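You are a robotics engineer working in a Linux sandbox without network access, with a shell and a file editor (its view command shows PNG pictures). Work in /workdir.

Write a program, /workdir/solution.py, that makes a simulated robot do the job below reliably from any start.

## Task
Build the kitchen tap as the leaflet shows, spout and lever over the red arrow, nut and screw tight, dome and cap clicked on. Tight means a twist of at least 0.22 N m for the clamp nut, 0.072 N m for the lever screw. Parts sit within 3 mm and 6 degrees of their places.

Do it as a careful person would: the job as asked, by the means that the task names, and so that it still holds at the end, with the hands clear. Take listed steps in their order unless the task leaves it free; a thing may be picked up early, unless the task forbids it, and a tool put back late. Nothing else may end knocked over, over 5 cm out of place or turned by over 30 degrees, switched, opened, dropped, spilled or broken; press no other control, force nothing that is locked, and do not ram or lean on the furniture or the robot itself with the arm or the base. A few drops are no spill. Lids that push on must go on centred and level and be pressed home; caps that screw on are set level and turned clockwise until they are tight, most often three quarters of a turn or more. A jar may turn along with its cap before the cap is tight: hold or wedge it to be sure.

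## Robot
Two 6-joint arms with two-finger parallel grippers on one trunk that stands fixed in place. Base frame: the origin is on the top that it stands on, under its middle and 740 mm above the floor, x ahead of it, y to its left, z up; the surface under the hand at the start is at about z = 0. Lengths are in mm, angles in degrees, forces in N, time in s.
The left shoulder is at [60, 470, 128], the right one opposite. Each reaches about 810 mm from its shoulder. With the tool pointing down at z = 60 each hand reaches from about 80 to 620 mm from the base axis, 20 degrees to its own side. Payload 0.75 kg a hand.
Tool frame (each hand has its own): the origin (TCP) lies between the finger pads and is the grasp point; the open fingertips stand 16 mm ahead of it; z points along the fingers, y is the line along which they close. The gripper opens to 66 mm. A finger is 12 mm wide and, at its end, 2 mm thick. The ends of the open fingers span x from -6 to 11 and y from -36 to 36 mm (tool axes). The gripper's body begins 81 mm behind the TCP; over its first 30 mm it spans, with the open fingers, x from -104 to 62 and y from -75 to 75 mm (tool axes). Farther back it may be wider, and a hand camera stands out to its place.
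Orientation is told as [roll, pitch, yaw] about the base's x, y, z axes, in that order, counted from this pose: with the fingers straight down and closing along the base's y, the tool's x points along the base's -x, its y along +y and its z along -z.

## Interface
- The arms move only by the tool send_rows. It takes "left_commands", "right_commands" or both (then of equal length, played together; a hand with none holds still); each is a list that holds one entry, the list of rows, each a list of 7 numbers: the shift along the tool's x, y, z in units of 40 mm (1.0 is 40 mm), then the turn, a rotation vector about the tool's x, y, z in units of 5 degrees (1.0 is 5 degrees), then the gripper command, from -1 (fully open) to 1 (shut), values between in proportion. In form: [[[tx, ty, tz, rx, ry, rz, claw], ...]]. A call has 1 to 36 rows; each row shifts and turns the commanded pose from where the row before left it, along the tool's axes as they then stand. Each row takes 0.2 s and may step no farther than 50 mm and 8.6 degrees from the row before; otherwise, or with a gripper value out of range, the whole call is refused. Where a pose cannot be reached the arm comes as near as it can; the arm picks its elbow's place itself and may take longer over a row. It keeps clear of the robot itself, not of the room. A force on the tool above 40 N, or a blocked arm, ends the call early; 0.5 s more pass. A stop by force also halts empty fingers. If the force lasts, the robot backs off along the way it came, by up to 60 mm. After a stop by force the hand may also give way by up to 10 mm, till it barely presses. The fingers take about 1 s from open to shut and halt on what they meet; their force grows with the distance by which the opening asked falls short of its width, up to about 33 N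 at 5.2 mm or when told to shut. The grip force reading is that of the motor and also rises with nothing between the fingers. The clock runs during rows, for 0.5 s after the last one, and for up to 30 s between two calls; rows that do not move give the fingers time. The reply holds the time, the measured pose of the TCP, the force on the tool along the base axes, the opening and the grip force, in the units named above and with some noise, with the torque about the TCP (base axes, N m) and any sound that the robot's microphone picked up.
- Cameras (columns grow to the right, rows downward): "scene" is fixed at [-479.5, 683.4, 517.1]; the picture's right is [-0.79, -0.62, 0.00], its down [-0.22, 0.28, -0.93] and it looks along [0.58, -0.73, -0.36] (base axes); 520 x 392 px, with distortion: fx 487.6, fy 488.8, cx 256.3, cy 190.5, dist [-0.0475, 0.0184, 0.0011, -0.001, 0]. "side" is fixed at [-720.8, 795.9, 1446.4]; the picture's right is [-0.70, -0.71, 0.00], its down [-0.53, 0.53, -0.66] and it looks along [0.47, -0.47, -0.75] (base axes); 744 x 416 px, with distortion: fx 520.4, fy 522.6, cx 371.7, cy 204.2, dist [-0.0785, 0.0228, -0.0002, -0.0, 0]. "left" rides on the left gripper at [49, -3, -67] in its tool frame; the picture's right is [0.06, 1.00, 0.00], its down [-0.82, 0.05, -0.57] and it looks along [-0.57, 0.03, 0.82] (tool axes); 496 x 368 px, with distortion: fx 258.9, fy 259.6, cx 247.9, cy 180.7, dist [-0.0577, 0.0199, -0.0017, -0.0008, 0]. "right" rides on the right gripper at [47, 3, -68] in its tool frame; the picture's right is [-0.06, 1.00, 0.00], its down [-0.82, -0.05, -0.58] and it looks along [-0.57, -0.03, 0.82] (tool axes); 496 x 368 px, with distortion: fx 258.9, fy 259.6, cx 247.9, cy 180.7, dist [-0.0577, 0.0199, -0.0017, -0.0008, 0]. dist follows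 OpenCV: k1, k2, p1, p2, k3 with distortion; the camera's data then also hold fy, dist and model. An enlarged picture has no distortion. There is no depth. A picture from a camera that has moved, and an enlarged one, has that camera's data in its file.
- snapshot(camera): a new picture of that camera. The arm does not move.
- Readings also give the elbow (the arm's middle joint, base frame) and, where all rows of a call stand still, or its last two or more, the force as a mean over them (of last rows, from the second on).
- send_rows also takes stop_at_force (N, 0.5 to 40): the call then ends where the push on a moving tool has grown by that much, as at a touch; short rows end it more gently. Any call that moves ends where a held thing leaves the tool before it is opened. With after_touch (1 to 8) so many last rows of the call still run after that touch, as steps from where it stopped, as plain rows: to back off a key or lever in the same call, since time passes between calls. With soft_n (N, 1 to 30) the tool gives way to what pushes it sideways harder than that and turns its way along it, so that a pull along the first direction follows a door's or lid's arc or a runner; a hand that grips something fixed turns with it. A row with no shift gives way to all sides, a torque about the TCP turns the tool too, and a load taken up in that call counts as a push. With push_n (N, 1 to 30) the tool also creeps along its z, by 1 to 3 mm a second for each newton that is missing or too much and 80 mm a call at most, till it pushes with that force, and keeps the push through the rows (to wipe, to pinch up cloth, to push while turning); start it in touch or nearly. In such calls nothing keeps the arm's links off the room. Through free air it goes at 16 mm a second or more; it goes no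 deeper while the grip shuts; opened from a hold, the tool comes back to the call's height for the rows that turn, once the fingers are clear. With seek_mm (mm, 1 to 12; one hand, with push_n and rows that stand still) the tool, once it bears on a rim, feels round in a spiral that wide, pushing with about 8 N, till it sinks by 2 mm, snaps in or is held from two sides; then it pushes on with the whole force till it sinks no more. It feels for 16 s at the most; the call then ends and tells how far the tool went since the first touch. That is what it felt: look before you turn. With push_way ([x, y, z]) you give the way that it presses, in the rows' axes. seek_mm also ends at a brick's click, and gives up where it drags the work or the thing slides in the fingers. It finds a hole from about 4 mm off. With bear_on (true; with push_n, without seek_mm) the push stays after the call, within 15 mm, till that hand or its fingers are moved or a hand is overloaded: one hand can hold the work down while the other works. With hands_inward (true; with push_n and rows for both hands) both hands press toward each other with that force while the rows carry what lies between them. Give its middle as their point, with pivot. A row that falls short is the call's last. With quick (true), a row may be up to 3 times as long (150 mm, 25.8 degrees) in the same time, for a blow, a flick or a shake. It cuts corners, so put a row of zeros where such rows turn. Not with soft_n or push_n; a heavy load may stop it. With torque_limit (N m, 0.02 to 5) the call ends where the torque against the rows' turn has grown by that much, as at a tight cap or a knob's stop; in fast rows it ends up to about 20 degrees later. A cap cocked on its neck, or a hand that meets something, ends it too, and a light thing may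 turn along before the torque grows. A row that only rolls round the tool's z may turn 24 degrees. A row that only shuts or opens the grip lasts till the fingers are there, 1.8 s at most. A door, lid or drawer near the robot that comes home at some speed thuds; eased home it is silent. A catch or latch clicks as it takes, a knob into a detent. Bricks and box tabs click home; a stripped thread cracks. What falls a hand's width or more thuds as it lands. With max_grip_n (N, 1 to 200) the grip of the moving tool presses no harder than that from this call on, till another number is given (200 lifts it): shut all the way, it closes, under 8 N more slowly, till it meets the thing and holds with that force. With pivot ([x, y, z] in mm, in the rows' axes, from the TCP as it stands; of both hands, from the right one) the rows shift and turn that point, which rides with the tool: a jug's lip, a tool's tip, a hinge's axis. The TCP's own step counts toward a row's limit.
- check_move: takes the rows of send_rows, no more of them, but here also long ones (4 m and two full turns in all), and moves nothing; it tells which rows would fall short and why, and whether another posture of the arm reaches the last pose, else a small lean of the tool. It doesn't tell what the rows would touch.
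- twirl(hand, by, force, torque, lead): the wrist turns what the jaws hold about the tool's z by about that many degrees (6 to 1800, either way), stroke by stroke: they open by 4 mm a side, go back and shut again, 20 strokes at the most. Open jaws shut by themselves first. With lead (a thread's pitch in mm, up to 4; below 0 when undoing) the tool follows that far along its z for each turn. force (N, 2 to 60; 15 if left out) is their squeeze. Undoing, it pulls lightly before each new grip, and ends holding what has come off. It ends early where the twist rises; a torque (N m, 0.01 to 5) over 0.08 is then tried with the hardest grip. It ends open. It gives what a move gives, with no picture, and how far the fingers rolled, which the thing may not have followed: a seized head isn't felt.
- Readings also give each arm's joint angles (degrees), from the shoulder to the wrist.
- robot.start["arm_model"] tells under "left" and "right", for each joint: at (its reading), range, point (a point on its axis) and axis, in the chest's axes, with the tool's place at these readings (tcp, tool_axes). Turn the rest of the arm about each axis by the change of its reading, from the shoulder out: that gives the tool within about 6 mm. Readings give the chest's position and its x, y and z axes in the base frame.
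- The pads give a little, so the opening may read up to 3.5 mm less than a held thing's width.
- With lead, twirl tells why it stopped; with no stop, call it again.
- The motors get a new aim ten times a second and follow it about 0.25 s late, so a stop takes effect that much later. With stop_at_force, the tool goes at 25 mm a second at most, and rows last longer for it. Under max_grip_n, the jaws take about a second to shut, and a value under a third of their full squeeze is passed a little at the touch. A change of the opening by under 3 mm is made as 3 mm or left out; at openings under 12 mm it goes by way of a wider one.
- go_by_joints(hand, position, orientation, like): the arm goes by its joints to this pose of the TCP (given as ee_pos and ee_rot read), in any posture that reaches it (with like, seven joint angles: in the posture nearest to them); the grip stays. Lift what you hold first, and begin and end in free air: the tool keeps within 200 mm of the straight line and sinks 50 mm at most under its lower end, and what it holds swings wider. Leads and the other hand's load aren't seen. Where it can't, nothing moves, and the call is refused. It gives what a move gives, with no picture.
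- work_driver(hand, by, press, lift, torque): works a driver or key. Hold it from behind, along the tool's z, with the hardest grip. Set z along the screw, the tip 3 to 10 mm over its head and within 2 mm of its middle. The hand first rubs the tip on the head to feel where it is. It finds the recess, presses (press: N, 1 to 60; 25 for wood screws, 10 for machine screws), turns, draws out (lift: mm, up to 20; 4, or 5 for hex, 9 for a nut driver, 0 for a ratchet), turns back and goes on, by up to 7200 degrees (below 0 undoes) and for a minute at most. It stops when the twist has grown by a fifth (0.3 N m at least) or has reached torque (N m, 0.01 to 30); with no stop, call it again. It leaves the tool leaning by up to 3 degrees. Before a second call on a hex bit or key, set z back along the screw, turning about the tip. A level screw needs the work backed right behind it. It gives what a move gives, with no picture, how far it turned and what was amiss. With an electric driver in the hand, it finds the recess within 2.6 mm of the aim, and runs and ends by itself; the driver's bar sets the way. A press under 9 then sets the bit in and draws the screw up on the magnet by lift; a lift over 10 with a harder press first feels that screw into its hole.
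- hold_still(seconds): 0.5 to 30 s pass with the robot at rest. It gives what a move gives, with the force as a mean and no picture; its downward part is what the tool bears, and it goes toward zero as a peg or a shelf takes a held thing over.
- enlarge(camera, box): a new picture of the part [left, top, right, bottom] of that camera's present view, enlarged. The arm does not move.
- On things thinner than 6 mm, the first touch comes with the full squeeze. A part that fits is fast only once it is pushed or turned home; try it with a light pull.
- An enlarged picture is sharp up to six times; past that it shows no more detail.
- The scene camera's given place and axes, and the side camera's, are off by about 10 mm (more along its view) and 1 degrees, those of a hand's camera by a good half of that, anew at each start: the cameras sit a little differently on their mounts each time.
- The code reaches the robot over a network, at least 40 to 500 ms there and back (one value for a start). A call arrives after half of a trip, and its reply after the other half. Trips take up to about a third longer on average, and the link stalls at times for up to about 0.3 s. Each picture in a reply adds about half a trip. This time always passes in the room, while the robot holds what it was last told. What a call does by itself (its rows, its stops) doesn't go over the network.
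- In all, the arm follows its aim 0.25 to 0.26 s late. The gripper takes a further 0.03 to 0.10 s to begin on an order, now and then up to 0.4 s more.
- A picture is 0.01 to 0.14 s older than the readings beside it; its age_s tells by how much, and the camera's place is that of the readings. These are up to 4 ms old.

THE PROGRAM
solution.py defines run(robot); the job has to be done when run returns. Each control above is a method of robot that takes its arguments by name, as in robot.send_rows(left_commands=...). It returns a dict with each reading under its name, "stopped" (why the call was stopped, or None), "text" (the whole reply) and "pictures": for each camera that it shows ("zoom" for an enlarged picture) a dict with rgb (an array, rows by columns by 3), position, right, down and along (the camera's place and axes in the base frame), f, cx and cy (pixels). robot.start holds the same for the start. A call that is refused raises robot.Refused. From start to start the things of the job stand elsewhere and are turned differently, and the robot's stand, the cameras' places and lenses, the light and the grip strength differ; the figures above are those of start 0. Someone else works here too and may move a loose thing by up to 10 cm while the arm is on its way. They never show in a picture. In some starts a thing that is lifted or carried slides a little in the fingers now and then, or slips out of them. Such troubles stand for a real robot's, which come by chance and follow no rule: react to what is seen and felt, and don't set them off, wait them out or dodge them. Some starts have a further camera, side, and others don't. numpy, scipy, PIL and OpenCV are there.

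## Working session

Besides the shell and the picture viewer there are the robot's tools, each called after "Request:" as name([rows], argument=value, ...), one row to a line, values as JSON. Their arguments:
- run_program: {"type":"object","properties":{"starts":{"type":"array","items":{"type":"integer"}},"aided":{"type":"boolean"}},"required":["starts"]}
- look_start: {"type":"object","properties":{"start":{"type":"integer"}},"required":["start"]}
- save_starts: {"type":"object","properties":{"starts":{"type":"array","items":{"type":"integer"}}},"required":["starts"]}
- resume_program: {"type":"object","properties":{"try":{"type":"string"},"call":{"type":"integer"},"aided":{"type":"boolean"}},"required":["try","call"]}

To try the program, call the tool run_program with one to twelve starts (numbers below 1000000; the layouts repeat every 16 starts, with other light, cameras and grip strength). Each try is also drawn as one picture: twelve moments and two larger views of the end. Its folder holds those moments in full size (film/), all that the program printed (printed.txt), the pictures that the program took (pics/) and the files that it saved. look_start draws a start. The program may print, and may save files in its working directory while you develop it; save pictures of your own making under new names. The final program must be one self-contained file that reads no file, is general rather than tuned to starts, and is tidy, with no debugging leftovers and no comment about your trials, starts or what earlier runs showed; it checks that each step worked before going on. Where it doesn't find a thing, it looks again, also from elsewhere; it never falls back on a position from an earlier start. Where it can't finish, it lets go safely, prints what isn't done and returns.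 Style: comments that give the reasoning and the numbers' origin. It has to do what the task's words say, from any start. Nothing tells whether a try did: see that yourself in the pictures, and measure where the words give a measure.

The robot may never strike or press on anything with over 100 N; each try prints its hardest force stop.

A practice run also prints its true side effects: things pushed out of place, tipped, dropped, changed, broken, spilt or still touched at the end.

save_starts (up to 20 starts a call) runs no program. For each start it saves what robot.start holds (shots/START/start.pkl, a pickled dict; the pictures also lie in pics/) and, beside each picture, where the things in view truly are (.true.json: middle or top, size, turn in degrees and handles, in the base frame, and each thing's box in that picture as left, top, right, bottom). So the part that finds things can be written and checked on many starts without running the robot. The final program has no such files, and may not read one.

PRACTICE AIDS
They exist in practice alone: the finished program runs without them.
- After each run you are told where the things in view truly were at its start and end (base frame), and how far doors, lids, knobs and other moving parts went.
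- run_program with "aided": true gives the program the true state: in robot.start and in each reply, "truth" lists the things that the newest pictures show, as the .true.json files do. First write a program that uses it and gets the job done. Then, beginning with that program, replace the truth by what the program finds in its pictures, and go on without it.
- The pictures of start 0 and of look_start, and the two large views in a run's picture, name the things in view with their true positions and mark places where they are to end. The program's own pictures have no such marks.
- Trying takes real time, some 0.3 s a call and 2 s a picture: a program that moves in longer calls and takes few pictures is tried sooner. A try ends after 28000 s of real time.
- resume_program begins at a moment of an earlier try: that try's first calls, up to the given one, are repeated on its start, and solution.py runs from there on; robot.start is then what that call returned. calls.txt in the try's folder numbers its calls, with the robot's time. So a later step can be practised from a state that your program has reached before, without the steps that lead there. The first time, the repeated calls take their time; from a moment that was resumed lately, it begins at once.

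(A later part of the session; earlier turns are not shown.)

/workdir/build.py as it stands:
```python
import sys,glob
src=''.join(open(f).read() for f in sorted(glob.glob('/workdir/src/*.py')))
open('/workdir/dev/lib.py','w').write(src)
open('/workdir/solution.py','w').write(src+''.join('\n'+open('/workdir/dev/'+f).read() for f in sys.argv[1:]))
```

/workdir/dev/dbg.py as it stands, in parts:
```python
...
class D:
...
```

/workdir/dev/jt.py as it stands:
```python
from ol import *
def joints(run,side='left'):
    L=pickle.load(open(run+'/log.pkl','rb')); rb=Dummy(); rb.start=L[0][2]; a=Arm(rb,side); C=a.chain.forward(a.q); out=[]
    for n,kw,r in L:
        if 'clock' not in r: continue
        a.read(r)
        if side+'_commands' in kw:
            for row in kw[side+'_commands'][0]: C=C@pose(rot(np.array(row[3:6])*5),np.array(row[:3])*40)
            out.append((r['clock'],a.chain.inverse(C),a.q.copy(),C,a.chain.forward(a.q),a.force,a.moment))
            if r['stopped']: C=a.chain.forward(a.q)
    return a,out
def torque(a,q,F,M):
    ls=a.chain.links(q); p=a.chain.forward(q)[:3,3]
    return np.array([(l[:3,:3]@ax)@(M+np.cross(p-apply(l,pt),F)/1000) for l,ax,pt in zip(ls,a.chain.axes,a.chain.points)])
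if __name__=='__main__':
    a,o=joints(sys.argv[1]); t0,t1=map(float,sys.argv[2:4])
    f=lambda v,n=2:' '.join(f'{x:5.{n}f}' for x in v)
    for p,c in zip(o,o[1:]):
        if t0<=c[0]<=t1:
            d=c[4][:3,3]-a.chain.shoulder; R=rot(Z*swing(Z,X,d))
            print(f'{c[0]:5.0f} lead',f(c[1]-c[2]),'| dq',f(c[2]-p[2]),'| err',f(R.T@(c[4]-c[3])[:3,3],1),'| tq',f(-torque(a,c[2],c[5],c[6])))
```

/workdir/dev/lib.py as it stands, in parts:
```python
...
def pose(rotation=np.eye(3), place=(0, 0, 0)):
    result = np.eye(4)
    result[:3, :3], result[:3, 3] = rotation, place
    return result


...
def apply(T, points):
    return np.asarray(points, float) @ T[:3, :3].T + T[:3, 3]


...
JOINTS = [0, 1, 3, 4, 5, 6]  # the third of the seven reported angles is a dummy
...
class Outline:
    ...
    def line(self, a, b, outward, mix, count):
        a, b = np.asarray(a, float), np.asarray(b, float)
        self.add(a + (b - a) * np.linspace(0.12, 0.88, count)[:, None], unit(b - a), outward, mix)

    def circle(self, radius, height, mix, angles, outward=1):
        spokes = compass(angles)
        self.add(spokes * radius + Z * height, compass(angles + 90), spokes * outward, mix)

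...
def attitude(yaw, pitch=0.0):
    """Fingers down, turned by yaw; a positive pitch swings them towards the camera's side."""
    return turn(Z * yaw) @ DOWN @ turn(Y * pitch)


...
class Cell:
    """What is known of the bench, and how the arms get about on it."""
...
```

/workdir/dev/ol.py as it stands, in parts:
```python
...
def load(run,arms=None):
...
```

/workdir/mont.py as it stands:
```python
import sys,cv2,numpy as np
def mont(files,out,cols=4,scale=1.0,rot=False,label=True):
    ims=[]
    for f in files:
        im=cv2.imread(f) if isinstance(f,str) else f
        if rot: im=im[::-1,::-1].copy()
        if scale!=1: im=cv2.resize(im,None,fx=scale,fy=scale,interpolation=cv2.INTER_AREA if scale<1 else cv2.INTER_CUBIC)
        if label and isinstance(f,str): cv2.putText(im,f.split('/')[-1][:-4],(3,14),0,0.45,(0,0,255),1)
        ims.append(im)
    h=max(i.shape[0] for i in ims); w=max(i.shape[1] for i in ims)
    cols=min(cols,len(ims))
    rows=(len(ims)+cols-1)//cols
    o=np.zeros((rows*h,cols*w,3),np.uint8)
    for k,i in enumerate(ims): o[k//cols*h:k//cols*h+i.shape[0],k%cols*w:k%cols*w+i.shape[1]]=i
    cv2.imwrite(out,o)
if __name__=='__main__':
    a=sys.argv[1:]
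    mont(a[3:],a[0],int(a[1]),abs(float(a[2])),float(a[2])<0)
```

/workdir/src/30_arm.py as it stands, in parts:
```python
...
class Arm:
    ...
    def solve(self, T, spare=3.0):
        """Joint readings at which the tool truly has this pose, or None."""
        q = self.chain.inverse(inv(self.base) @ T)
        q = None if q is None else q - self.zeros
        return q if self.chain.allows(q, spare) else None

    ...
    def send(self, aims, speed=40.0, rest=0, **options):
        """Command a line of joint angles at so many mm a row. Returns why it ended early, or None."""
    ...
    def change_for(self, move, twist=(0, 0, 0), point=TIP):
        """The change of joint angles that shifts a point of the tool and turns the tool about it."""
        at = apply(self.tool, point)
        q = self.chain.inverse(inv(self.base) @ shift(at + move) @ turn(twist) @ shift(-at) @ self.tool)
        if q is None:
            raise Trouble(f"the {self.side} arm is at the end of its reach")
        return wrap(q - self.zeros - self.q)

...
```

```bash
cd /workdir && sed -n '150,400p' runs/011_start28/trace.txt | cut -c1-170 | grep -v '\[-0. -0. -2.\] \[0. 0. 0.\] got .* F .* [0-3]\.\] M' | head -120; ls runs/011_start28/pics | tail -25
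```

```text
 242.5   . [-0. -0. -5.] [0. 0. 0.] got [ 0.1 -0.3 -3. ] at [279.4   8.3  96. ] F [  8. -16.   1.] M [-0.28 -0.01 -0.02] w 49.9
 243.5   . [-0. -0. -2.] [0. 0. 0.] got [ 0.1  0.  -0.6] at [279.5   8.3  95.4] F [  5. -11.  -2.] M [-0.47 -0.04 -0.06] w 49.9
 254.8   . [-0. -0. -2.] [0. 0. 0.] got [ 0.1 -0.2 -2.8] at [279.5   7.8  78.1] F [  9. -21.   4.] M [-0.26 -0.03 -0.07] w 49.9
 256.8   . [-0. -0. -2.] [0. 0. 0.] got [ 0.1 -0.4 -0.3] at [279.5   7.6  76.7] F [  9. -22.   4.] M [-0.27 -0.02 -0.08] w 49.9
 257.8   . [-0. -0. -2.] [0. 0. 0.] got [-0.  -0.3 -1.3] at [279.5   7.3  75.4] F [ 10. -22.   5.] M [-0.26 -0.05 -0.11] w 49.9
 258.8   . [-0. -0. -2.] [0. 0. 0.] got [ 0.2  0.1 -1.1] at [279.7   7.4  74.3] F [ 10. -23.   5.] M [-0.24 -0.02 -0.09] w 49.9
 261.9   . [-0. -0. -2.] [0. 0. 0.] got [0. 0. 0.] at [279.9   7.1  74. ] F [ 10. -25.   8.] M [ 0.27  0.07 -0.11] w 49.9
 262.9   . [-0. -0. -2.] [0. 0. 0.] got [ 0.1 -0.1 -0.2] at [280.    7.   73.8] F [ 11. -25.  10.] M [ 0.34  0.16 -0.12] w 49.9
 263.9   . [-0. -0. -2.] [0. 0. 0.] got [-0.1 -0.2 -0.1] at [279.9   6.8  73.7] F [  9. -24.  11.] M [ 0.46  0.17 -0.12] w 49.9
 263.9  sink -> 73.73
 263.9  peek 38
 263.9  fit v39 spout Fit([279.4   7.3  74.5] h89.8 l1.8 s0.75 n72)
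 263.9  hold change [ 0.7 -0.7  0.3  0.5  0.5  0.8] held [ 0.8  0.1  0.   4.8 -0.1 53. ] w 49.9 true ([282.0, 94.0, 117.0], 89.0, 2, [70.0, 164.0])
 263.9  let_go(left,55) #188
 267.2   grip (64,) w 62.9 F [-0.7 -1.8 -2.5] tip [276.4   5.6 113. ]
 269.0   . [ 0.  0. 55.] [0. 0. 0.] got [-1.4 12.  40. ] at [275.   17.6 153. ] F [-3.  4. -3.] M [-0.17 -0.06 -0.01] w 63.8
 271.1  fit v40 spout Fit([279.4  10.   58.6] h90.4 l0.5 s0.74 n103)
 271.1  RESULT spout [ 1.8 -0.5 58.6] h0.7 l0.5 ([280.0, 94.0, 101.0], 90.0, 2, [54.0, 147.0]) 
 271.1  ===== slip ring ([215.0, 270.0, 15.0], 90.0, 0, [12.0, 17.0])
 271.1  take(left,slip ring,[-3.6  1.  16.8] h-15.0 l180.0) #192
 277.0   fit v41 slip ring Fit([215.3 268.9  12.7] h87.4 l0.5 s0.82 n125)
 279.7   . [ -1.8   2.  -34.5] [ 0.5  0.7 -0.3] got [ -2.    1.7 -34.9] at [216.3 267.3  38.8] F [ 0. -0.  2.] M [0.18 0.07 0.01] w 63.8
 281.1   . [ -0.6   1.  -12.2] [ 0.1  0.4 -0. ] got [ -1.4   0.8 -12.5] at [214.8 268.1  26.3] F [-0. -1.  3.] M [ 0.15  0.11 -0.03] w 63.8
 282.1   . [ 0.2  0.5 -3.4] [ 0. -0.  0.] got [ 0.2  0.6 -2.9] at [215.1 268.7  23.4] F [-0. -1.  3.] M [ 0.15  0.08 -0.02] w 63.8
 282.1   settle True 3 [ 0.2  0.2 -1.7] [ 0.1 -0.1  0.2]
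 283.4   . [ 0.1  0.1 -7.3] [ 0. -0.  0.] got [ 0.2 -0.  -8. ] at [215.3 268.7  15.4] F [-0. -0.  2.] M [0.17 0.1  0.02] w 63.8
 284.4   . [-0.   0.2 -1.3] [ 0. -0.  0.] got [-0.2  0.  -1.4] at [215.1 268.7  14. ] F [-1. -1.  3.] M [0.18 0.13 0.  ] w 63.8
 284.4   settle True 2 [ 0.2  0.3 -0.3] [ 0.1 -0.1  0.1]
 286.0   grip (0,) w 50.8 F [-0.5  0.1  6.7] tip [215.2 268.9  13.2]
 288.1   . [ 0.  0. 45.] [0. 0. 0.] got [-4.1  5.8 35.3] at [211.  274.7  48.5] F [ 0.  0. -4.] M [-0.17 -0.08  0.03] w 50.8
 288.1   fit v42 slip ring Fit([211.1 274.1  47.5] h90.0 l0.9 s0.77 n110)
 288.1   hold change [-0.   0.8 -0.  -0.9  0.   0.2] held [-0.3 -0.6 -0.   3.1  0.3 16.8] w 50.8 true ([211.0, 275.0, 50.0], 90.0, 1, [47.0, 53.0])
 295.8  fit v43 slip ring Fit([279.9   6.4 132. ] h134.8 l0.9 s0.73 n103)
 295.8  hold change [ 0.6  0.2  0.   0.2  0.8 -0.3] held [ 0.2 -1.   0.   3.1 -0.5 17.1] w 50.8 true ([281.0, 9.0, 136.0], 135.0, 2, [132.0, 139.0])
 297.9  . [-0.6  1.1 -3. ] [-0.5 -0.4 -0.1] got [-0.6  0.7 -7.3] at [279.3   7.1 124.7] F [  5. -11.   3.] M [0.15 0.02 0.  ] w 50.8
 299.1  . [-0.2  0.7  1.7] [-0.6 -0.2 -0.1] got [-0.2  0.5  1. ] at [279.1   7.6 125.7] F [  6. -10.   2.] M [ 0.13  0.11 -0.02] w 50.8
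 300.1  . [-0.1  0.3  1. ] [-0. -0. -0.] got [-0.2  0.1  1.5] at [278.9   7.7 127.2] F [  5. -10.   2.] M [ 0.06  0.06 -0.02] w 50.8
 300.1  settle True 3 [ 0.   0.4 -0.2] [-0.1 -0.  -0.2]
 300.1  peek 44
 300.1  sink([ 3.1 -0.5 17.1],119,8,2) #208
 305.6   . [-0.  -0.  -1.9] [0. 0. 0.] got [-0.3  0.  -2.2] at [278.7   7.6 118.2] F [  5. -10.   1.] M [ 0.14  0.13 -0.01] w 50.8
 305.6  sink -> 118.20
 305.6  sink([ 3.1 -0.5 17.1],102,10,5) #213
 306.8   . [-0. -0. -5.] [0. 0. 0.] got [-0.2  0.5 -5.7] at [278.5   8.1 112.5] F [  4. -11.   1.] M [ 0.1   0.11 -0.03] w 50.8
 308.0   . [-0. -0. -5.] [0. 0. 0.] got [ 0.1 -0.1 -2.5] at [278.6   8.  110. ] F [ 4. -9.  2.] M [ 0.14  0.12 -0.04] w 50.8
 311.3   . [-0. -0. -2.] [0. 0. 0.] got [ 0.2  0.1 -1.6] at [279.1   7.3 106.6] F [ 5. -9.  4.] M [0.1  0.13 0.01] w 50.8
 312.3   . [-0. -0. -2.] [0. 0. 0.] got [ 0.1 -0.3 -0.2] at [279.2   7.  106.4] F [ 4. -8.  5.] M [ 0.12  0.15 -0.03] w 50.8
 313.3   . [-0. -0. -2.] [0. 0. 0.] got [-0.1  0.  -0.1] at [279.2   7.1 106.2] F [ 4. -7.  6.] M [ 0.11  0.15 -0.01] w 50.8
 313.3  sink -> 106.24
 313.3  peek 45
 313.3  fit v46 slip ring Fit([281.1   3.5 110.2] h134.8 l5.4 s0.44 n59)
 313.3  hold change [-0.4  4.1 -0.  -4.   1.2  3.8] held [-1.3 -4.9 -0.  -1.  -0.6 13.2] w 50.8 true ([280.0, 10.0, 110.0], 135.0, 1, [107.0, 113.0])
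 313.3  let_go(left,55) #222
 316.6   grip (64,) w 63.8 F [ 1.3 -2.8  1.7] tip [279.7   8.1 107.6]
 318.4   . [ 0.  0. 55.] [0. 0. 0.] got [-1.   1.7 51.3] at [278.7   9.7 158.9] F [-1.  4. -3.] M [-0.16 -0.09  0.  ] w 63.8
 320.9  fit v47 slip ring Fit([278.2   8.5 107. ] h134.6 l3.1 s0.36 n54)
 320.9  RESULT slip ring [  0.4   0.7 107. ] h44.9 l3.1 ([280.0, 10.0, 109.0], 135.0, 2, [106.0, 113.0]) 
 320.9  ===== cartridge ([426.0, 117.0, 33.0], -158.0, 0, [0.0, 66.0])
 320.9  take(left,cartridge,[-1.8  3.2 52.8] h-60.0 l180.0) #226
 324.6   fit v48 cartridge Fit([424.3 114.2  -1. ] h-157.0 l0.3 s0.80 n161)
 327.4   . [ -0.2  -0.6 -39.7] [1.  0.6 0.4] got [  1.   -0.5 -39.6] at [425.4 114.6  64.3] F [ 1. -1.  2.] M [ 0.06  0.12 -0.02] w 37.8
 328.7   . [ -0.8  -0.3 -10. ] [0.4 0.1 0.5] got [ -0.9  -0.4 -10.5] at [424.6 114.2  53.8] F [0. 1. 2.] M [ 0.08  0.12 -0.01] w 37.8
 328.7   settle True 2 [-0.4 -0.1 -2.8] [-0.1 -0.1  0.1]
 330.1   . [ -0.3  -0.1 -13.4] [-0. -0.  0.] got [ -0.4  -0.2 -12.9] at [424.2 114.   40.9] F [ 1. -1.  1.] M [0.09 0.17 0.02] w 37.8
 331.1   . [-0.   0.1 -3.7] [-0.  0.  0.] got [-0.1  0.1 -4.1] at [424.1 114.1  36.8] F [ 2. -0.  3.] M [ 0.13  0.13 -0.01] w 37.8
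 332.1   . [ 0.   0.  -0.6] [-0.  0.  0.] got [ 0.1  0.  -0.1] at [424.2 114.1  36.7] F [ 1. -1.  3.] M [ 0.09  0.16 -0.02] w 37.8
 332.1   settle True 3 [-0.1  0.  -0.7] [-0.1  0.   0.1]
 333.9   grip (0,) w 22.4 F [ 0.9 -0.6  2.9] tip [424.2 114.2  36.3]
 335.8   . [ 0.  0. 45.] [0. 0. 0.] got [-3.1  2.8 20.8] at [421.1 117.   57.1] F [-0.  1. -4.] M [-0.13 -0.1  -0.03] w 22.4
 335.8   fit v49 cartridge Fit([420.1 118.9  20. ] h-158.4 l2.7 s0.68 n88)
 335.8   hold change [-0.1 -0.2 -1.5 -0.2 -0.6  0.6] held [ 0.2  0.2  0.   4.1  0.4 52.9] w 22.4 true ([422.0, 121.0, 54.0], -158.0, 3, [20.0, 88.0])
 343.6  fit v50 cartridge Fit([279.    5.7 130.9] h90.3 l1.2 s0.67 n87)
 343.6  hold change [-0.   0.3  0.  -0.5  0.4 -0.3] held [-0.1  0.  -0.   3.5  0.6 53.2] w 22.4 true ([281.0, 6.0, 165.0], 91.0, 1, [132.0, 199.0])
 345.5  . [-0.   1.5 -1.5] [-0.8 -0.1 -0.4] got [-1.1  2.3 -1.5] at [277.9   8.1 129.4] F [  6. -11.   2.] M [0.17 0.08 0.05] w 22.4
 346.7  . [ 0.6  0.1 -1.8] [-0.4  0.  -0. ] got [ 0.2  0.1 -1.9] at [278.2   8.2 127.5] F [  6. -10.   2.] M [0.18 0.01 0.01] w 22.4
 347.8  . [ 0.4 -0.  -0.4] [0. 0. 0.] got [ 0.1  0.  -0.9] at [278.3   8.2 126.6] F [  5. -12.   2.] M [ 0.2   0.02 -0.01] w 22.4
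 348.8  . [ 0.4 -0.   0.3] [0. 0. 0.] got [0.7 0.5 0. ] at [279.    8.7 126.6] F [ 2. -5. -0.] M [ 0.03 -0.01  0.02] w 22.4
 349.8  . [-0.  -0.3  0.3] [0. 0. 0.] got [-0.2 -0.5  0.6] at [278.8   8.2 127.2] F [-2.  0. -3.] M [-0.17 -0.1   0.03] w 22.4
 349.8  settle True 5 [ 0.1 -0.  -0.2] [0.1 0.2 0.4]
 349.8  peek 51
 349.8  sink([ 3.5  0.6 53.2],119,8,2) #244
 355.4   . [-0. -0. -2.] [0. 0. 0.] got [-0.4 -1.  -1.3] at [278.5   7.8 120.8] F [  4. -12.   4.] M [0.15 0.07 0.02] w 22.4
 356.4   . [-0. -0. -2.] [0. 0. 0.] got [ 0.  -0.1 -0.2] at [278.5   7.6 120.6] F [  4. -12.   4.] M [0.14 0.02 0.01] w 22.4
 357.5   . [-0. -0. -2.] [0. 0. 0.] got [ 0.2 -0.1 -0.6] at [278.7   7.5 120. ] F [  5. -12.   4.] M [ 0.06  0.02 -0.01] w 22.4
 357.5  sink -> 120.03
 357.5  sink([ 3.5  0.6 53.2],85,25,5) #251
 358.7   . [-0. -0. -5.] [0. 0. 0.] got [-0.2 -0.1 -1.6] at [278.5   7.5 118.4] F [  4. -12.   7.] M [ 0.05  0.03 -0.01] w 22.4
 359.7   . [-0. -0. -2.] [0. 0. 0.] got [-0.2  0.2 -0.7] at [278.4   7.7 117.7] F [  3. -12.   6.] M [ 0.09  0.03 -0.02] w 22.4
 360.7   . [-0. -0. -2.] [0. 0. 0.] got [ 0.  -0.3 -1.2] at [278.4   7.4 116.6] F [  3. -11.   7.] M [ 0.07  0.01 -0.02] w 22.4
 361.7   . [-0. -0. -2.] [0. 0. 0.] got [ 0.2 -0.2 -0.6] at [278.7   7.2 116. ] F [  3. -10.   8.] M [0.12 0.09 0.  ] w 22.4
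 362.7   . [-0. -0. -2.] [0. 0. 0.] got [-0.2  0.2 -0.7] at [278.5   7.4 115.3] F [  3. -10.   8.] M [0.06 0.01 0.04] w 22.4
 363.7   . [-0. -0. -2.] [0. 0. 0.] got [-0.1 -0.1 -1.7] at [278.4   7.3 113.6] F [  4. -12.   9.] M [ 0.03  0.05 -0.02] w 22.4
 364.8   . [-0. -0. -2.] [0. 0. 0.] got [-0.  -0.  -0.4] at [278.4   7.3 113.2] F [  3. -10.   8.] M [ 0.08  0.02 -0.01] w 22.4
 365.8   . [-0. -0. -2.] [0. 0. 0.] got [0. 0. 0.] at [278.4   7.3 113.2] F [ 0. -2.  4.] M [-0.22 -0.06 -0.06] w 22.4
 366.8   . [-0. -0. -2.] [0. 0. 0.] got [0. 0. 0.] at [278.4   7.3 113.2] F [ 3. -8.  8.] M [ 0.03  0.1  -0.06] w 22.4
 367.9   . [-0. -0. -2.] [0. 0. 0.] got [ 0.  -0.3 -2.5] at [278.5   7.  110.7] F [  3. -10.  10.] M [ 0.05  0.1  -0.02] w 22.4
 368.9   . [-0. -0. -2.] [0. 0. 0.] got [ 0.   0.2 -2.1] at [278.5   7.2 108.6] F [ 2. -8. 10.] M [ 0.12  0.11 -0.03] w 22.4
 369.9   . [-0. -0. -2.] [0. 0. 0.] got [ 0.1 -0.3 -3.1] at [278.6   7.  105.5] F [  2. -12.   9.] M [ 0.06  0.02 -0.02] w 22.4
 370.9   . [-0. -0. -2.] [0. 0. 0.] got [-0.1  0.  -1.7] at [278.5   7.  103.8] F [  3. -11.   9.] M [ 0.08  0.01 -0.02] w 22.4
 371.9   . [-0. -0. -2.] [0. 0. 0.] got [-0.  -0.  -2.1] at [278.5   6.9 101.7] F [  3. -13.  11.] M [ 0.06  0.01 -0.08] w 22.4
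 372.9   . [-0. -0. -2.] [0. 0. 0.] got [ 0.1 -0.2 -0.9] at [278.6   6.7 100.8] F [  3. -13.  10.] M [ 0.09  0.01 -0.04] w 22.4
 373.9   . [-0. -0. -2.] [0. 0. 0.] got [ 0.1  0.  -1.9] at [278.7   6.7  98.9] F [  4. -11.  12.] M [ 0.11  0.03 -0.07] w 22.4
 374.9   . [-0. -0. -2.] [0. 0. 0.] got [ 0.1 -0.1 -2. ] at [278.9   6.7  96.9] F [  3. -14.  11.] M [ 0.31  0.09 -0.01] w 22.4
 375.9   . [-0. -0. -2.] [0. 0. 0.] got [ 0.  -0.1  0. ] at [278.9   6.6  96.9] F [  4. -13.  13.] M [ 0.32  0.08 -0.03] w 22.4
 377.0   . [-0. -0. -2.] [0. 0. 0.] got [-0.1 -0.1 -0.1] at [278.8   6.5  96.8] F [ 1. -6.  8.] M [-0.01  0.   -0.01] w 22.4
 378.0   . [-0. -0. -2.] [0. 0. 0.] got [ 0.   0.  -0.1] at [278.8   6.5  96.7] F [  3. -11.  12.] M [ 0.22  0.07 -0.02] w 22.4
 379.0   . [-0. -0. -2.] [0. 0. 0.] got [ 0.  -0.1  0. ] at [278.9   6.4  96.7] F [  3. -12.  16.] M [ 0.33  0.17 -0.03] w 22.4
 379.0  sink -> 96.73
 379.0  peek 52
 379.0  fit v53 cartridge Fit([278.6   6.4  97.3] h89.8 l3.1 s0.49 n64)
 379.0  hold change [ 0.4  0.2  0.6 -0.1  0.2  0.5] held [-0.1 -0.4  0.   3.2  0.6 52.7] w 22.4 true ([280.0, 9.0, 131.0], 89.0, 3, [97.0, 165.0])
 379.0  let_go(left,55) #274
 382.3   grip (38,) w 38.5 F [-0.3  1.3 -1.2] tip [278.7   9.3 134.1]
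 384.3   . [ 0.  0. 55.] [0. 0. 0.] got [-0.7  6.8 43.9] at [278.   16.1 178. ] F [-4.  8. -3.] M [-0.15 -0.13 -0.01] w 38.5
 386.6  fit v54 cartridge Fit([276.8   6.4  96.7] h90.8 l2.5 s0.65 n112)
 386.6  RESULT cartridge [-1.8  2.2 96.7] h1.2 l2.5 ([280.0, 9.0, 131.0], 89.0, 3, [97.0, 165.0]) 
 386.6  ===== clamp nut ([366.0, -356.0, 7.0], 28.0, 0, [0.0, 14.0])
 386.6  bring(clamp nut) #278
 386.6   take(right,clamp nut,[ 3.7  0.  18.8] h180.0 l180.0) #278
 395.0    fit v55 clamp nut Fit([ 363.5 -357.2   -3.6] h33.2 l0.3 s0.47 n59)
236_zoom.png
240_zoom.json
240_zoom.png
254_zoom.json
254_zoom.png
255_zoom.json
255_zoom.png
259_zoom.json
259_zoom.png
261_zoom.json
261_zoom.png
270_zoom.json
270_zoom.png
272_zoom.json
272_zoom.png
279_zoom.json
279_zoom.png
309_zoom.json
309_zoom.png
310_zoom.json
310_zoom.png
315_zoom.json
315_zoom.png
318_zoom.json
318_zoom.png
```

```bash
cd /workdir && python3 mont.py v/a.png 3 1.0 runs/011_start28/pics/{279,309,310,315,261,318}_zoom.png
```

```text
(no output)
```

View /workdir/v/a.png

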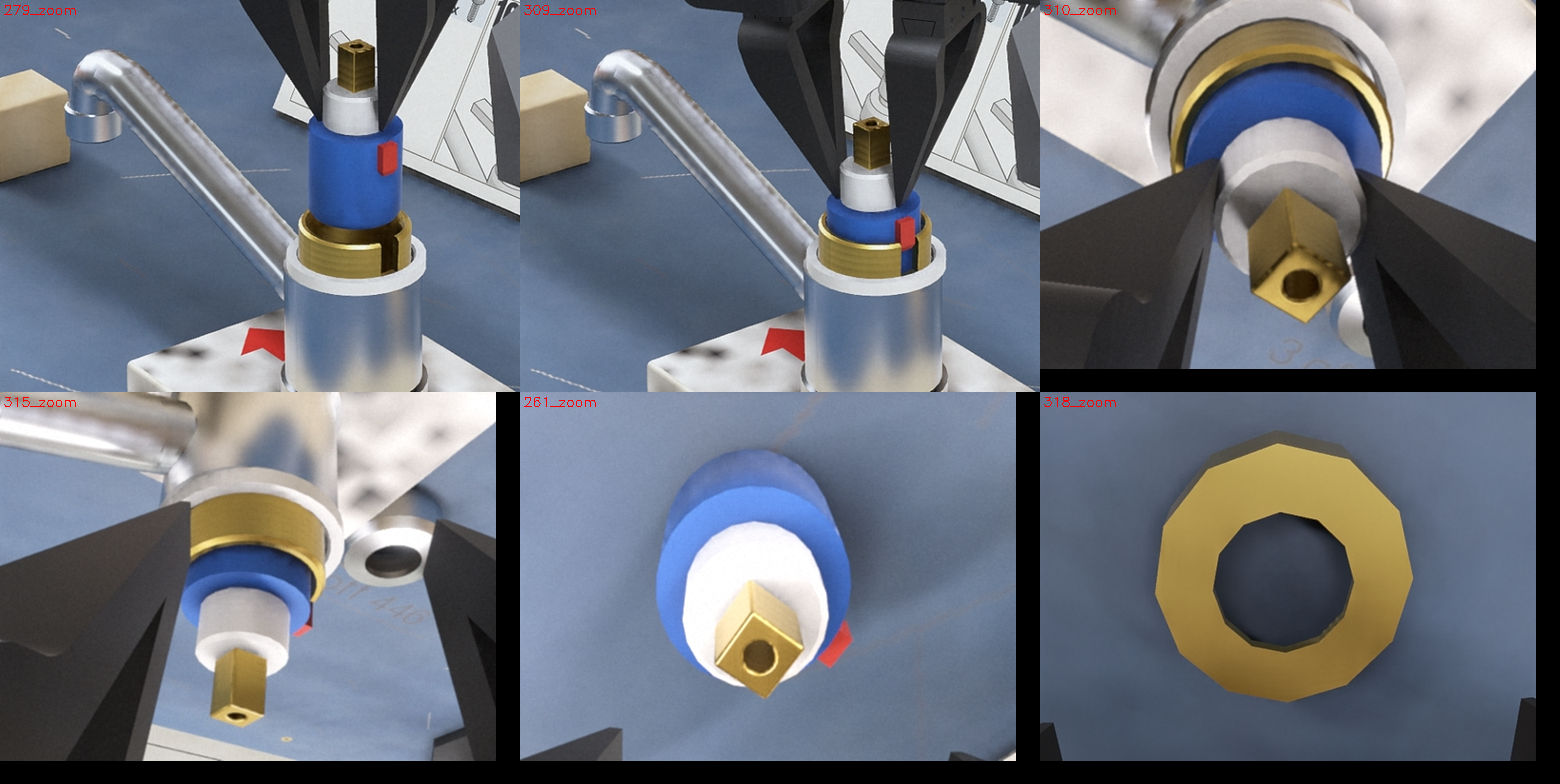

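```bash
cd /workdir && export OMP_NUM_THREADS=1; python3 dev/jt.py runs/011_start28 214 246 | cut -c1-175
```

```text
  214 lead  0.06 -0.17  0.80  0.13 -0.43 -0.21 | dq 18.82 17.10 -52.88 -1.46 31.75 17.91 | err   0.6   1.1   2.7 | tq -0.12 -0.12  0.25 -0.18  0.37  0.02
  216 lead -0.46 -0.45  1.07  0.61 -0.19 -0.30 | dq  0.10 -0.01  3.11  0.73 -2.98 -0.05 | err   2.6  -1.8   1.6 | tq -0.47 -0.25  0.14 -0.27  0.31  0.03
  217 lead -0.39 -0.67  1.58  0.44 -0.73 -0.38 | dq -0.51  0.04  0.53  0.87 -0.05  0.00 | err   2.5  -1.8   2.3 | tq -0.25 -0.37  0.30 -0.17  0.54 -0.01
  218 lead -0.36 -0.76  1.08  0.39 -0.45 -0.45 | dq -0.09  0.00  1.14  0.05 -0.78  0.01 | err   2.1  -1.7  -1.1 | tq -0.16  0.33  1.11 -0.13  0.97  0.01
  219 lead -0.22 -1.07  0.85  0.26 -0.12 -0.39 | dq -0.18  0.01  0.37  0.18 -0.51 -0.17 | err   2.9  -0.9  -5.1 | tq -0.28 -0.38  0.99 -0.19  1.25 -0.02
  220 lead -0.22 -0.95  0.21  0.35  0.26 -0.37 | dq  0.04 -0.02 -0.20 -0.09  0.40  0.03 | err   2.2  -0.6  -7.3 | tq  0.23 -2.24 -2.30  0.03 -0.74 -0.01
  222 lead -0.12 -1.32  0.77  0.25 -0.35 -0.35 | dq -0.06  0.07 -0.54  0.09  0.51 -0.04 | err   2.1  -0.0  -7.7 | tq  0.28 -2.61 -2.64  0.03 -0.87 -0.02
  222 lead -0.05 -1.64  1.18  0.22 -0.72 -0.37 | dq  0.02 -0.04  0.02 -0.05 -0.12  0.02 | err   2.3   0.4  -8.3 | tq  0.08 -0.50  0.65 -0.07  0.97 -0.01
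  224 lead -0.00 -1.92  1.17  0.28 -0.49 -0.18 | dq  0.02 -0.04  0.40 -0.10 -0.63 -0.20 | err   3.4   1.1 -10.8 | tq -0.25 -0.24  1.73 -0.27  1.91 -0.04
  225 lead  0.01 -1.90  0.70  0.28  0.01 -0.06 | dq  0.06 -0.04  0.11 -0.00 -0.07 -0.04 | err   3.8   1.2 -13.1 | tq  0.34 -2.03 -0.73  0.01  0.69 -0.03
  226 lead -0.01 -1.95  0.37  0.32  0.12 -0.07 | dq  0.05  0.05 -0.10 -0.04  0.36  0.05 | err   3.3   1.2 -15.3 | tq  0.11 -2.22 -1.55 -0.13  0.00  0.01
  227 lead  0.02 -2.16  0.28  0.20 -0.01  0.08 | dq -0.04 -0.08  0.18  0.18 -0.01 -0.02 | err   2.8   1.0 -17.6 | tq -0.09 -1.92 -0.72 -0.09  0.63  0.02
  228 lead  0.02 -2.53  0.88  0.13 -0.44  0.12 | dq  0.01  0.11 -0.61 -0.00  0.28  0.12 | err   3.5   0.8 -17.7 | tq  0.26 -1.09  0.85  0.01  1.58  0.05
  229 lead  0.04 -2.59  0.98  0.08 -0.34 -0.18 | dq -0.03 -0.01  0.40  0.05 -0.49  0.27 | err   4.2   0.8 -17.7 | tq -0.16  0.04  2.46 -0.19  2.45  0.02
  230 lead -0.01 -2.56  0.80  0.12 -0.23 -0.22 | dq  0.03 -0.10  0.68 -0.04 -0.50  0.02 | err   3.9   0.5 -18.4 | tq  0.24 -0.52  2.21 -0.04  2.50 -0.01
  231 lead -0.03 -2.41  0.66  0.17 -0.05 -0.24 | dq  0.01 -0.21  0.63 -0.05 -0.55 -0.00 | err   3.9   0.5 -17.8 | tq  0.23 -0.25  2.51 -0.05  2.67  0.01
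  232 lead -0.04 -2.32  0.74  0.22 -0.04 -0.25 | dq -0.01 -0.14  0.29 -0.05 -0.29 -0.01 | err   4.1   0.5 -16.6 | tq  0.30 -1.50  0.05 -0.00  1.15  0.04
  233 lead -0.08 -2.30  0.93  0.31 -0.16 -0.29 | dq  0.03 -0.07  0.11 -0.09 -0.09  0.02 | err   4.2   0.5 -15.4 | tq -0.42  0.50  3.06 -0.31  2.80  0.00
  234 lead -0.08 -2.25  1.07  0.26 -0.21 -0.29 | dq -0.02 -0.09  0.17  0.04 -0.17 -0.01 | err   4.4   0.3 -14.2 | tq  0.44  0.46  2.81  0.03  2.57  0.03
  236 lead -0.08 -2.25  1.08  0.26 -0.16 -0.30 | dq -0.02 -0.04  0.27 -0.00 -0.24 -0.02 | err   4.6   0.3 -14.2 | tq  0.02 -0.01  2.26 -0.16  2.28  0.03
  237 lead -0.11 -2.26  0.86  0.26  0.11 -0.33 | dq  0.02 -0.09  1.34 -0.00 -1.25  0.00 | err   4.7   0.1 -15.4 | tq -0.13 -0.07  2.81 -0.22  2.83  0.01
  238 lead -0.09 -2.02  0.45  0.27  0.55 -0.31 | dq -0.03 -0.31  1.47 -0.00 -1.39 -0.04 | err   4.6   0.3 -15.4 | tq  0.16 -0.13  3.47 -0.13  3.49  0.02
  239 lead -0.12 -2.05  0.96  0.27  0.12 -0.35 | dq  0.02 -0.00  0.50 -0.00 -0.50  0.01 | err   4.8   0.0 -13.0 | tq -0.19 -0.11  2.86 -0.20  2.88  0.02
  240 lead -0.14 -2.05  0.95  0.27  0.18 -0.38 | dq  0.01 -0.02  0.44 -0.00 -0.42  0.01 | err   4.9  -0.2 -13.1 | tq  0.06  0.36  3.30 -0.15  3.00  0.03
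  241 lead -0.20 -2.07  0.66  0.36  0.59 -0.44 | dq  0.05  0.00  0.70 -0.09 -0.75  0.04 | err   5.3  -0.4 -14.8 | tq -0.08  0.07  3.63 -0.16  3.46  0.03
  242 lead -0.18 -1.70  0.41  0.28  0.91 -0.42 | dq -0.04 -0.37  1.20  0.08 -1.23 -0.05 | err   5.3  -0.4 -12.8 | tq  0.18  0.54  4.37 -0.05  3.88  0.02
  244 lead -0.21 -1.57  0.46  0.32  0.92 -0.45 | dq  0.01 -0.14  0.34 -0.05 -0.34  0.01 | err   5.4  -0.5 -11.3 | tq -0.31 -1.05  2.23 -0.27  2.89  0.06
  244 lead -0.22 -1.57  0.85  0.32  0.58 -0.47 | dq  0.00  0.00  0.00  0.00  0.00  0.00 | err   5.5  -0.7  -9.3 | tq -0.39  0.41  4.00 -0.31  3.62  0.03
  246 lead -0.24 -1.55  0.85  0.32  0.61 -0.49 | dq  0.01 -0.02  0.38  0.00 -0.36  0.00 | err   5.6  -0.8  -9.1 | tq  0.10  0.42  3.89 -0.13  3.48  0.01
```

```bash
cd /workdir && cat > dev/x3.py <<'EOF'
def main(robot):
    c = Cell(robot); arm = c.arms[0]; R = []
    def go(aims, tag, **k):
        arm.send(aims, **k); R.append((tag, arm.aim.copy(), arm.q.copy(), arm.force, arm.moment, np.array(D.L[-1][2]['left_joint angles'])[JOINTS]))
    q0 = arm.solve(pose(attitude(-45)[:3, :3], (430, 120, 170)))
    go([arm.solve(pose(attitude(-45)[:3, :3], (430, 120, 230))), q0], 'go')
    for j, (step, n) in enumerate([(0.06, 8), (0.25, 10), (0.15, 9), (0.25, 6), (0.15, 8), (0.3, 5)]):
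        for s in [1] * n + [-1] * 2 * n + [1] * n:
            go([arm.aim + np.eye(6)[j] * s * step], f'j{j}')
    for k in range(3): go([], 'rest', rest=10)
    for s in [-1] * 25 + [1] * 25: 
        go([arm.aim + arm.change_for(Z * s * 1.5)], 'z')
    pickle.dump(R, open('R.pkl', 'wb'))
EOF
python3 build.py dbg.py x3.py
```

```text
(no output)
```

Request:
run_program(starts=[28], aided=true)

```text
start 28: the program ran to its end; ended at 252 s after 238 calls; force stops 0; side effects: none; picture: runs/012_start28/film.png
truly, at the start (base frame, mm): base ring middle [155.0, 192.0, 5.0], turned 0.0 degrees; tap spout middle [340.0, 263.0, 43.0], turned -90.0 degrees; slip ring middle [215.0, 270.0, 15.0], turned -90.0 degrees; tap cartridge middle [426.0, 117.0, 33.0], turned 22.0 degrees; tap lever middle [397.0, -16.0, 7.0], turned 29.0 degrees; clamp nut middle [366.0, -356.0, 7.0], turned -152.0 degrees; dome cover middle [217.0, -118.0, 12.0], turned 3.0 degrees; lever screw middle [195.0, -7.0, 3.0], turned 70.0 degrees; lever cap middle [345.0, -255.0, 5.0], turned -147.0 degrees; cross screwdriver middle [409.0, -235.0, 106.0], turned 92.0 degrees; leaflet middle [597.0, 130.0, 133.0], turned -83.0 degrees
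truly, at the end (base frame, mm): base ring middle [155.0, 192.0, 5.0], turned 0.0 degrees; tap spout middle [340.0, 263.0, 43.0], turned -90.0 degrees; slip ring middle [215.0, 270.0, 15.0], turned -90.0 degrees; tap cartridge middle [434.0, 185.0, 33.0], turned 21.0 degrees; tap lever middle [397.0, -16.0, 7.0], turned 29.0 degrees; clamp nut middle [366.0, -356.0, 7.0], turned -152.0 degrees; dome cover middle [217.0, -118.0, 12.0], turned 3.0 degrees; lever screw middle [195.0, -7.0, 3.0], turned 70.0 degrees; lever cap middle [345.0, -255.0, 5.0], turned -147.0 degrees; leaflet middle [597.0, 130.0, 133.0], turned -83.0 degrees; cross screwdriver middle [409.0, -235.0, 106.0], turned 92.0 degrees
```

```bash
cd /workdir && cat > dev/plot.py <<'EOF'
import cv2,numpy as np
COL=[(0,0,255),(0,160,0),(255,0,0),(0,140,255),(200,0,200),(128,128,0),(0,0,0)]
def panel(series,title='',w=520,h=260):
    im=np.full((h,w,3),255,np.uint8)
    xs=np.concatenate([np.asarray(s[0],float) for s in series]); ys=np.concatenate([np.asarray(s[1],float) for s in series])
    x0,x1,y0,y1=xs.min(),xs.max()+1e-9,ys.min(),ys.max()+1e-9
    P=lambda x,y:(int(45+(x-x0)/(x1-x0)*(w-55)),int(h-20-(y-y0)/(y1-y0)*(h-40)))
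    for lo,hi,ax in((x0,x1,0),(y0,y1,1)):
        st=10**np.floor(np.log10((hi-lo)/3)); st*= 5 if (hi-lo)/st>20 else 2 if (hi-lo)/st>8 else 1
        for t in np.arange(np.ceil(lo/st)*st,hi,st):
            a,b=(P(t,y0),P(t,y1)) if ax==0 else (P(x0,t),P(x1,t)); cv2.line(im,a,b,(225,225,225)); cv2.putText(im,f'{t:.4g}' if abs(t)>1e-9 else '0',(a[0]-10,h-5) if ax==0 else (0,a[1]+4),0,.35,(0,0,0))
    for k,s in enumerate(series):
        pts=np.array([P(x,y) for x,y in zip(s[0],s[1])]); cv2.polylines(im,[pts],False,COL[k%7],1,cv2.LINE_AA)
        for p in pts: cv2.circle(im,tuple(int(v) for v in p),1,COL[k%7],-1)
    cv2.putText(im,title,(50,12),0,.42,(0,0,0)); cv2.rectangle(im,(0,0),(w-1,h-1),(0,0,0)); return im
EOF
cat > /tmp/p.py <<'EOF'
import sys; sys.path.insert(0,'/workdir/dev'); sys.path.insert(0,'/workdir')
from ol import *
from plot import *
R=pickle.load(open('runs/012_start28/R.pkl','rb')); ims=[]
print(R[0])
for j in range(6):
    r=[x for x in R if x[0]==f'j{j}']; A=np.array([x[1] for x in r]); Q=np.array([x[2] for x in r]); F=np.array([x[3] for x in r])
    ims.append(panel([(A[:,j]-R[0][1][j],Q[:,k]-R[0][1][k]) for k in range(6)],f'joint {j} aim vs q (r,g,b,orange,purple,teal)'))
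for j in (1,2,4):
    r=[x for x in R if x[0]==f'j{j}']; A=np.array([x[1] for x in r]); F=np.array([x[3] for x in r]); M=np.array([x[4] for x in r])
    ims.append(panel([(A[:,j]-R[0][1][j],v) for v in (F@[.73,-.69,0],F[:,2],10*M@[.69,.73,0])],f'joint {j}: Frad, Fz, 10M'))
r=[x for x in R if x[0] in('z','rest')]; A=np.array([x[1] for x in r]); Q=np.array([x[2] for x in r]); n=np.arange(len(r));F=np.array([x[3] for x in r]); M=np.array([x[4] for x in r])
ims.append(panel([(n,(A-Q)[:,k]) for k in range(6)],'z lead'))
ims.append(panel([(n,Q[:,k]-Q[0,k]) for k in range(6)],'z q'))
ims.append(panel([(n,v) for v in (F@[.73,-.69,0],F[:,2],10*M@[.69,.73,0])],f'z: Frad, Fz, 10M'))
mont(ims,'v/a.png',3)
EOF
python3 /tmp/p.py
```

```text
('go', array([43.4 , 32.18, 54.06,  0.  , 93.8 , -1.64]), array([43.45, 34.43, 53.11,  0.15, 94.41, -1.57]), array([ 8. , -8.9,  1.7]), array([ 0.08,  0.06, -0.01]), array([43.4, 34.4, 53.2,  0.2, 94.3, -1.6]))
```

View /workdir/v/a.png

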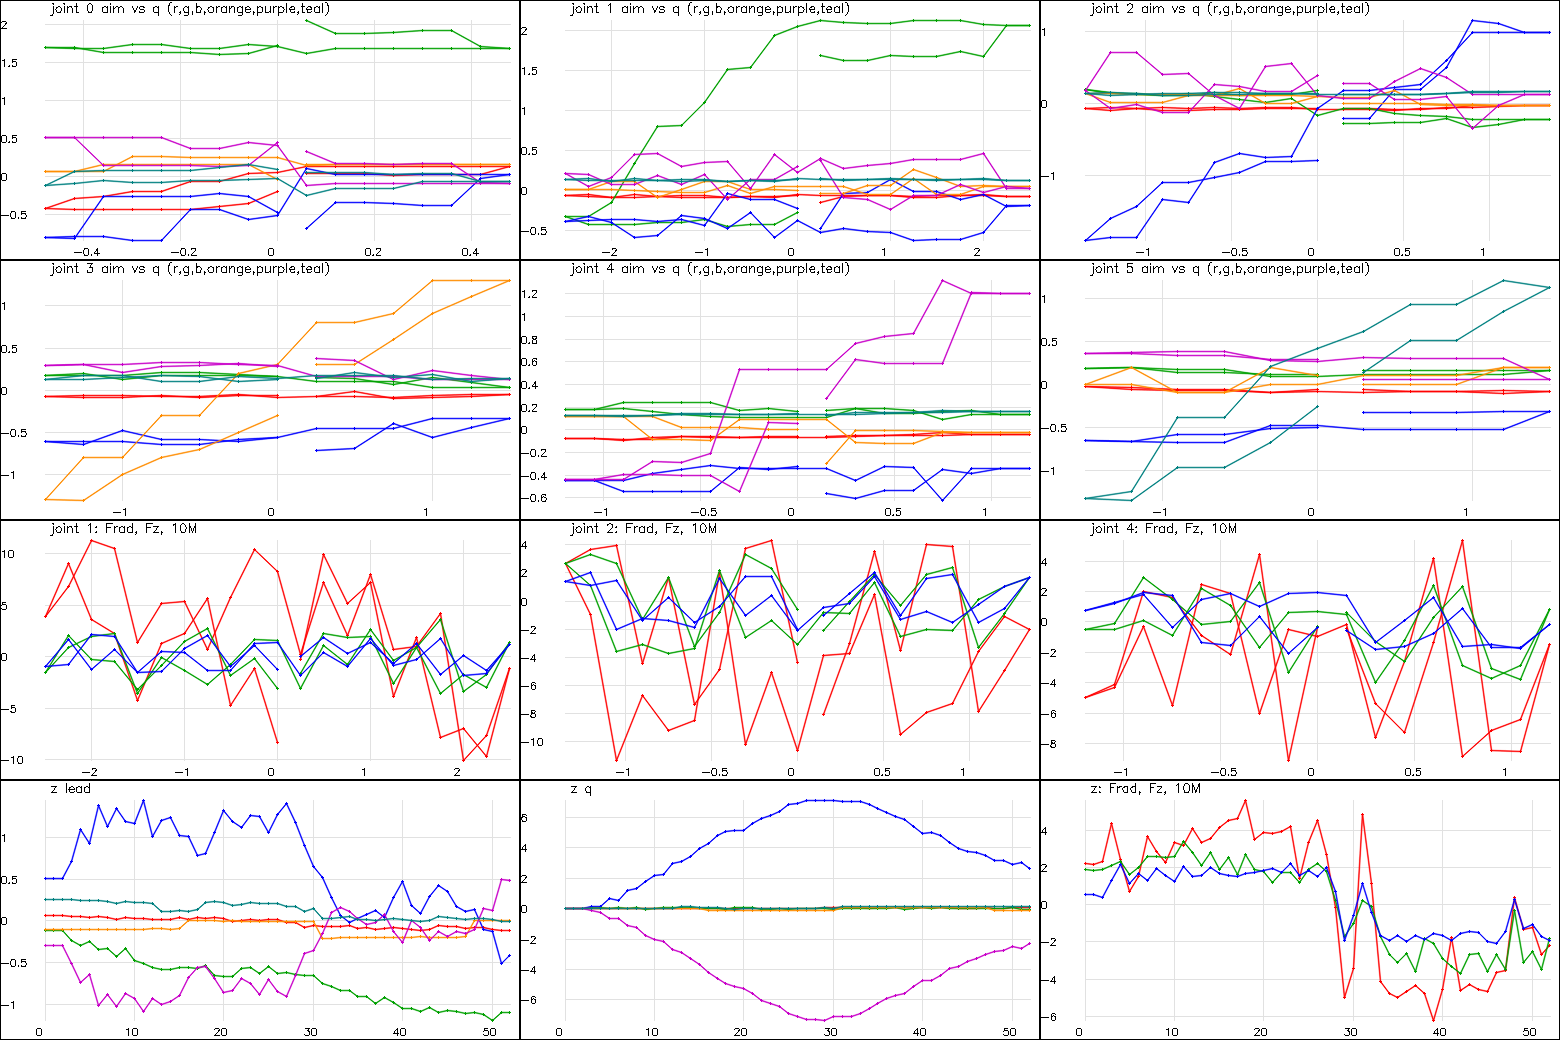

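```bash
cd /workdir && cat > /tmp/p.py <<'EOF'
import sys; sys.path.insert(0,'/workdir/dev'); sys.path.insert(0,'/workdir')
from jt import *
from plot import *
rows=[]
for k,run in enumerate(sorted(glob.glob('runs/01[01]_*')+glob.glob('runs/006_*'))):
  for side in('left','right'):
    try: a,o=joints(run,side)
    except Exception as e: continue
    for p,c in zip(o,o[1:]):
        if c[1] is None or p[1] is None: continue
        w=apply(c[4],a.chain.wrist_in_tool)-a.chain.shoulder
        rows.append(np.r_[k,math.hypot(*w[:2]),c[1]-c[2],c[2]-p[2]])
R=np.array(rows); R=R[np.abs(R[:,2:8]).max(1)<4]; ims=[]
def sc(series,t):
    im=panel([(np.concatenate([s[0] for s in series])[[0,0]]*0+[100,620],[-3.2,2])],t)
    for k,s in enumerate(series):
        for x,y in zip(*s): cv2.circle(im,(int(45+(x-100)/520*465),int(240-(y+3.2)/5.2*220)),1,COL[k+1],-1)
    return im
for j in range(6):
    ims.append(sc([(R[m,1],R[m,2+j]) for m in (R[:,8+j]>.4,R[:,8+j]<-.4)],f'j{j} lead vs reach; green +, blue -'))
mont(ims,'v/a.png',3)
EOF
python3 /tmp/p.py
```

```text
(no output)
```

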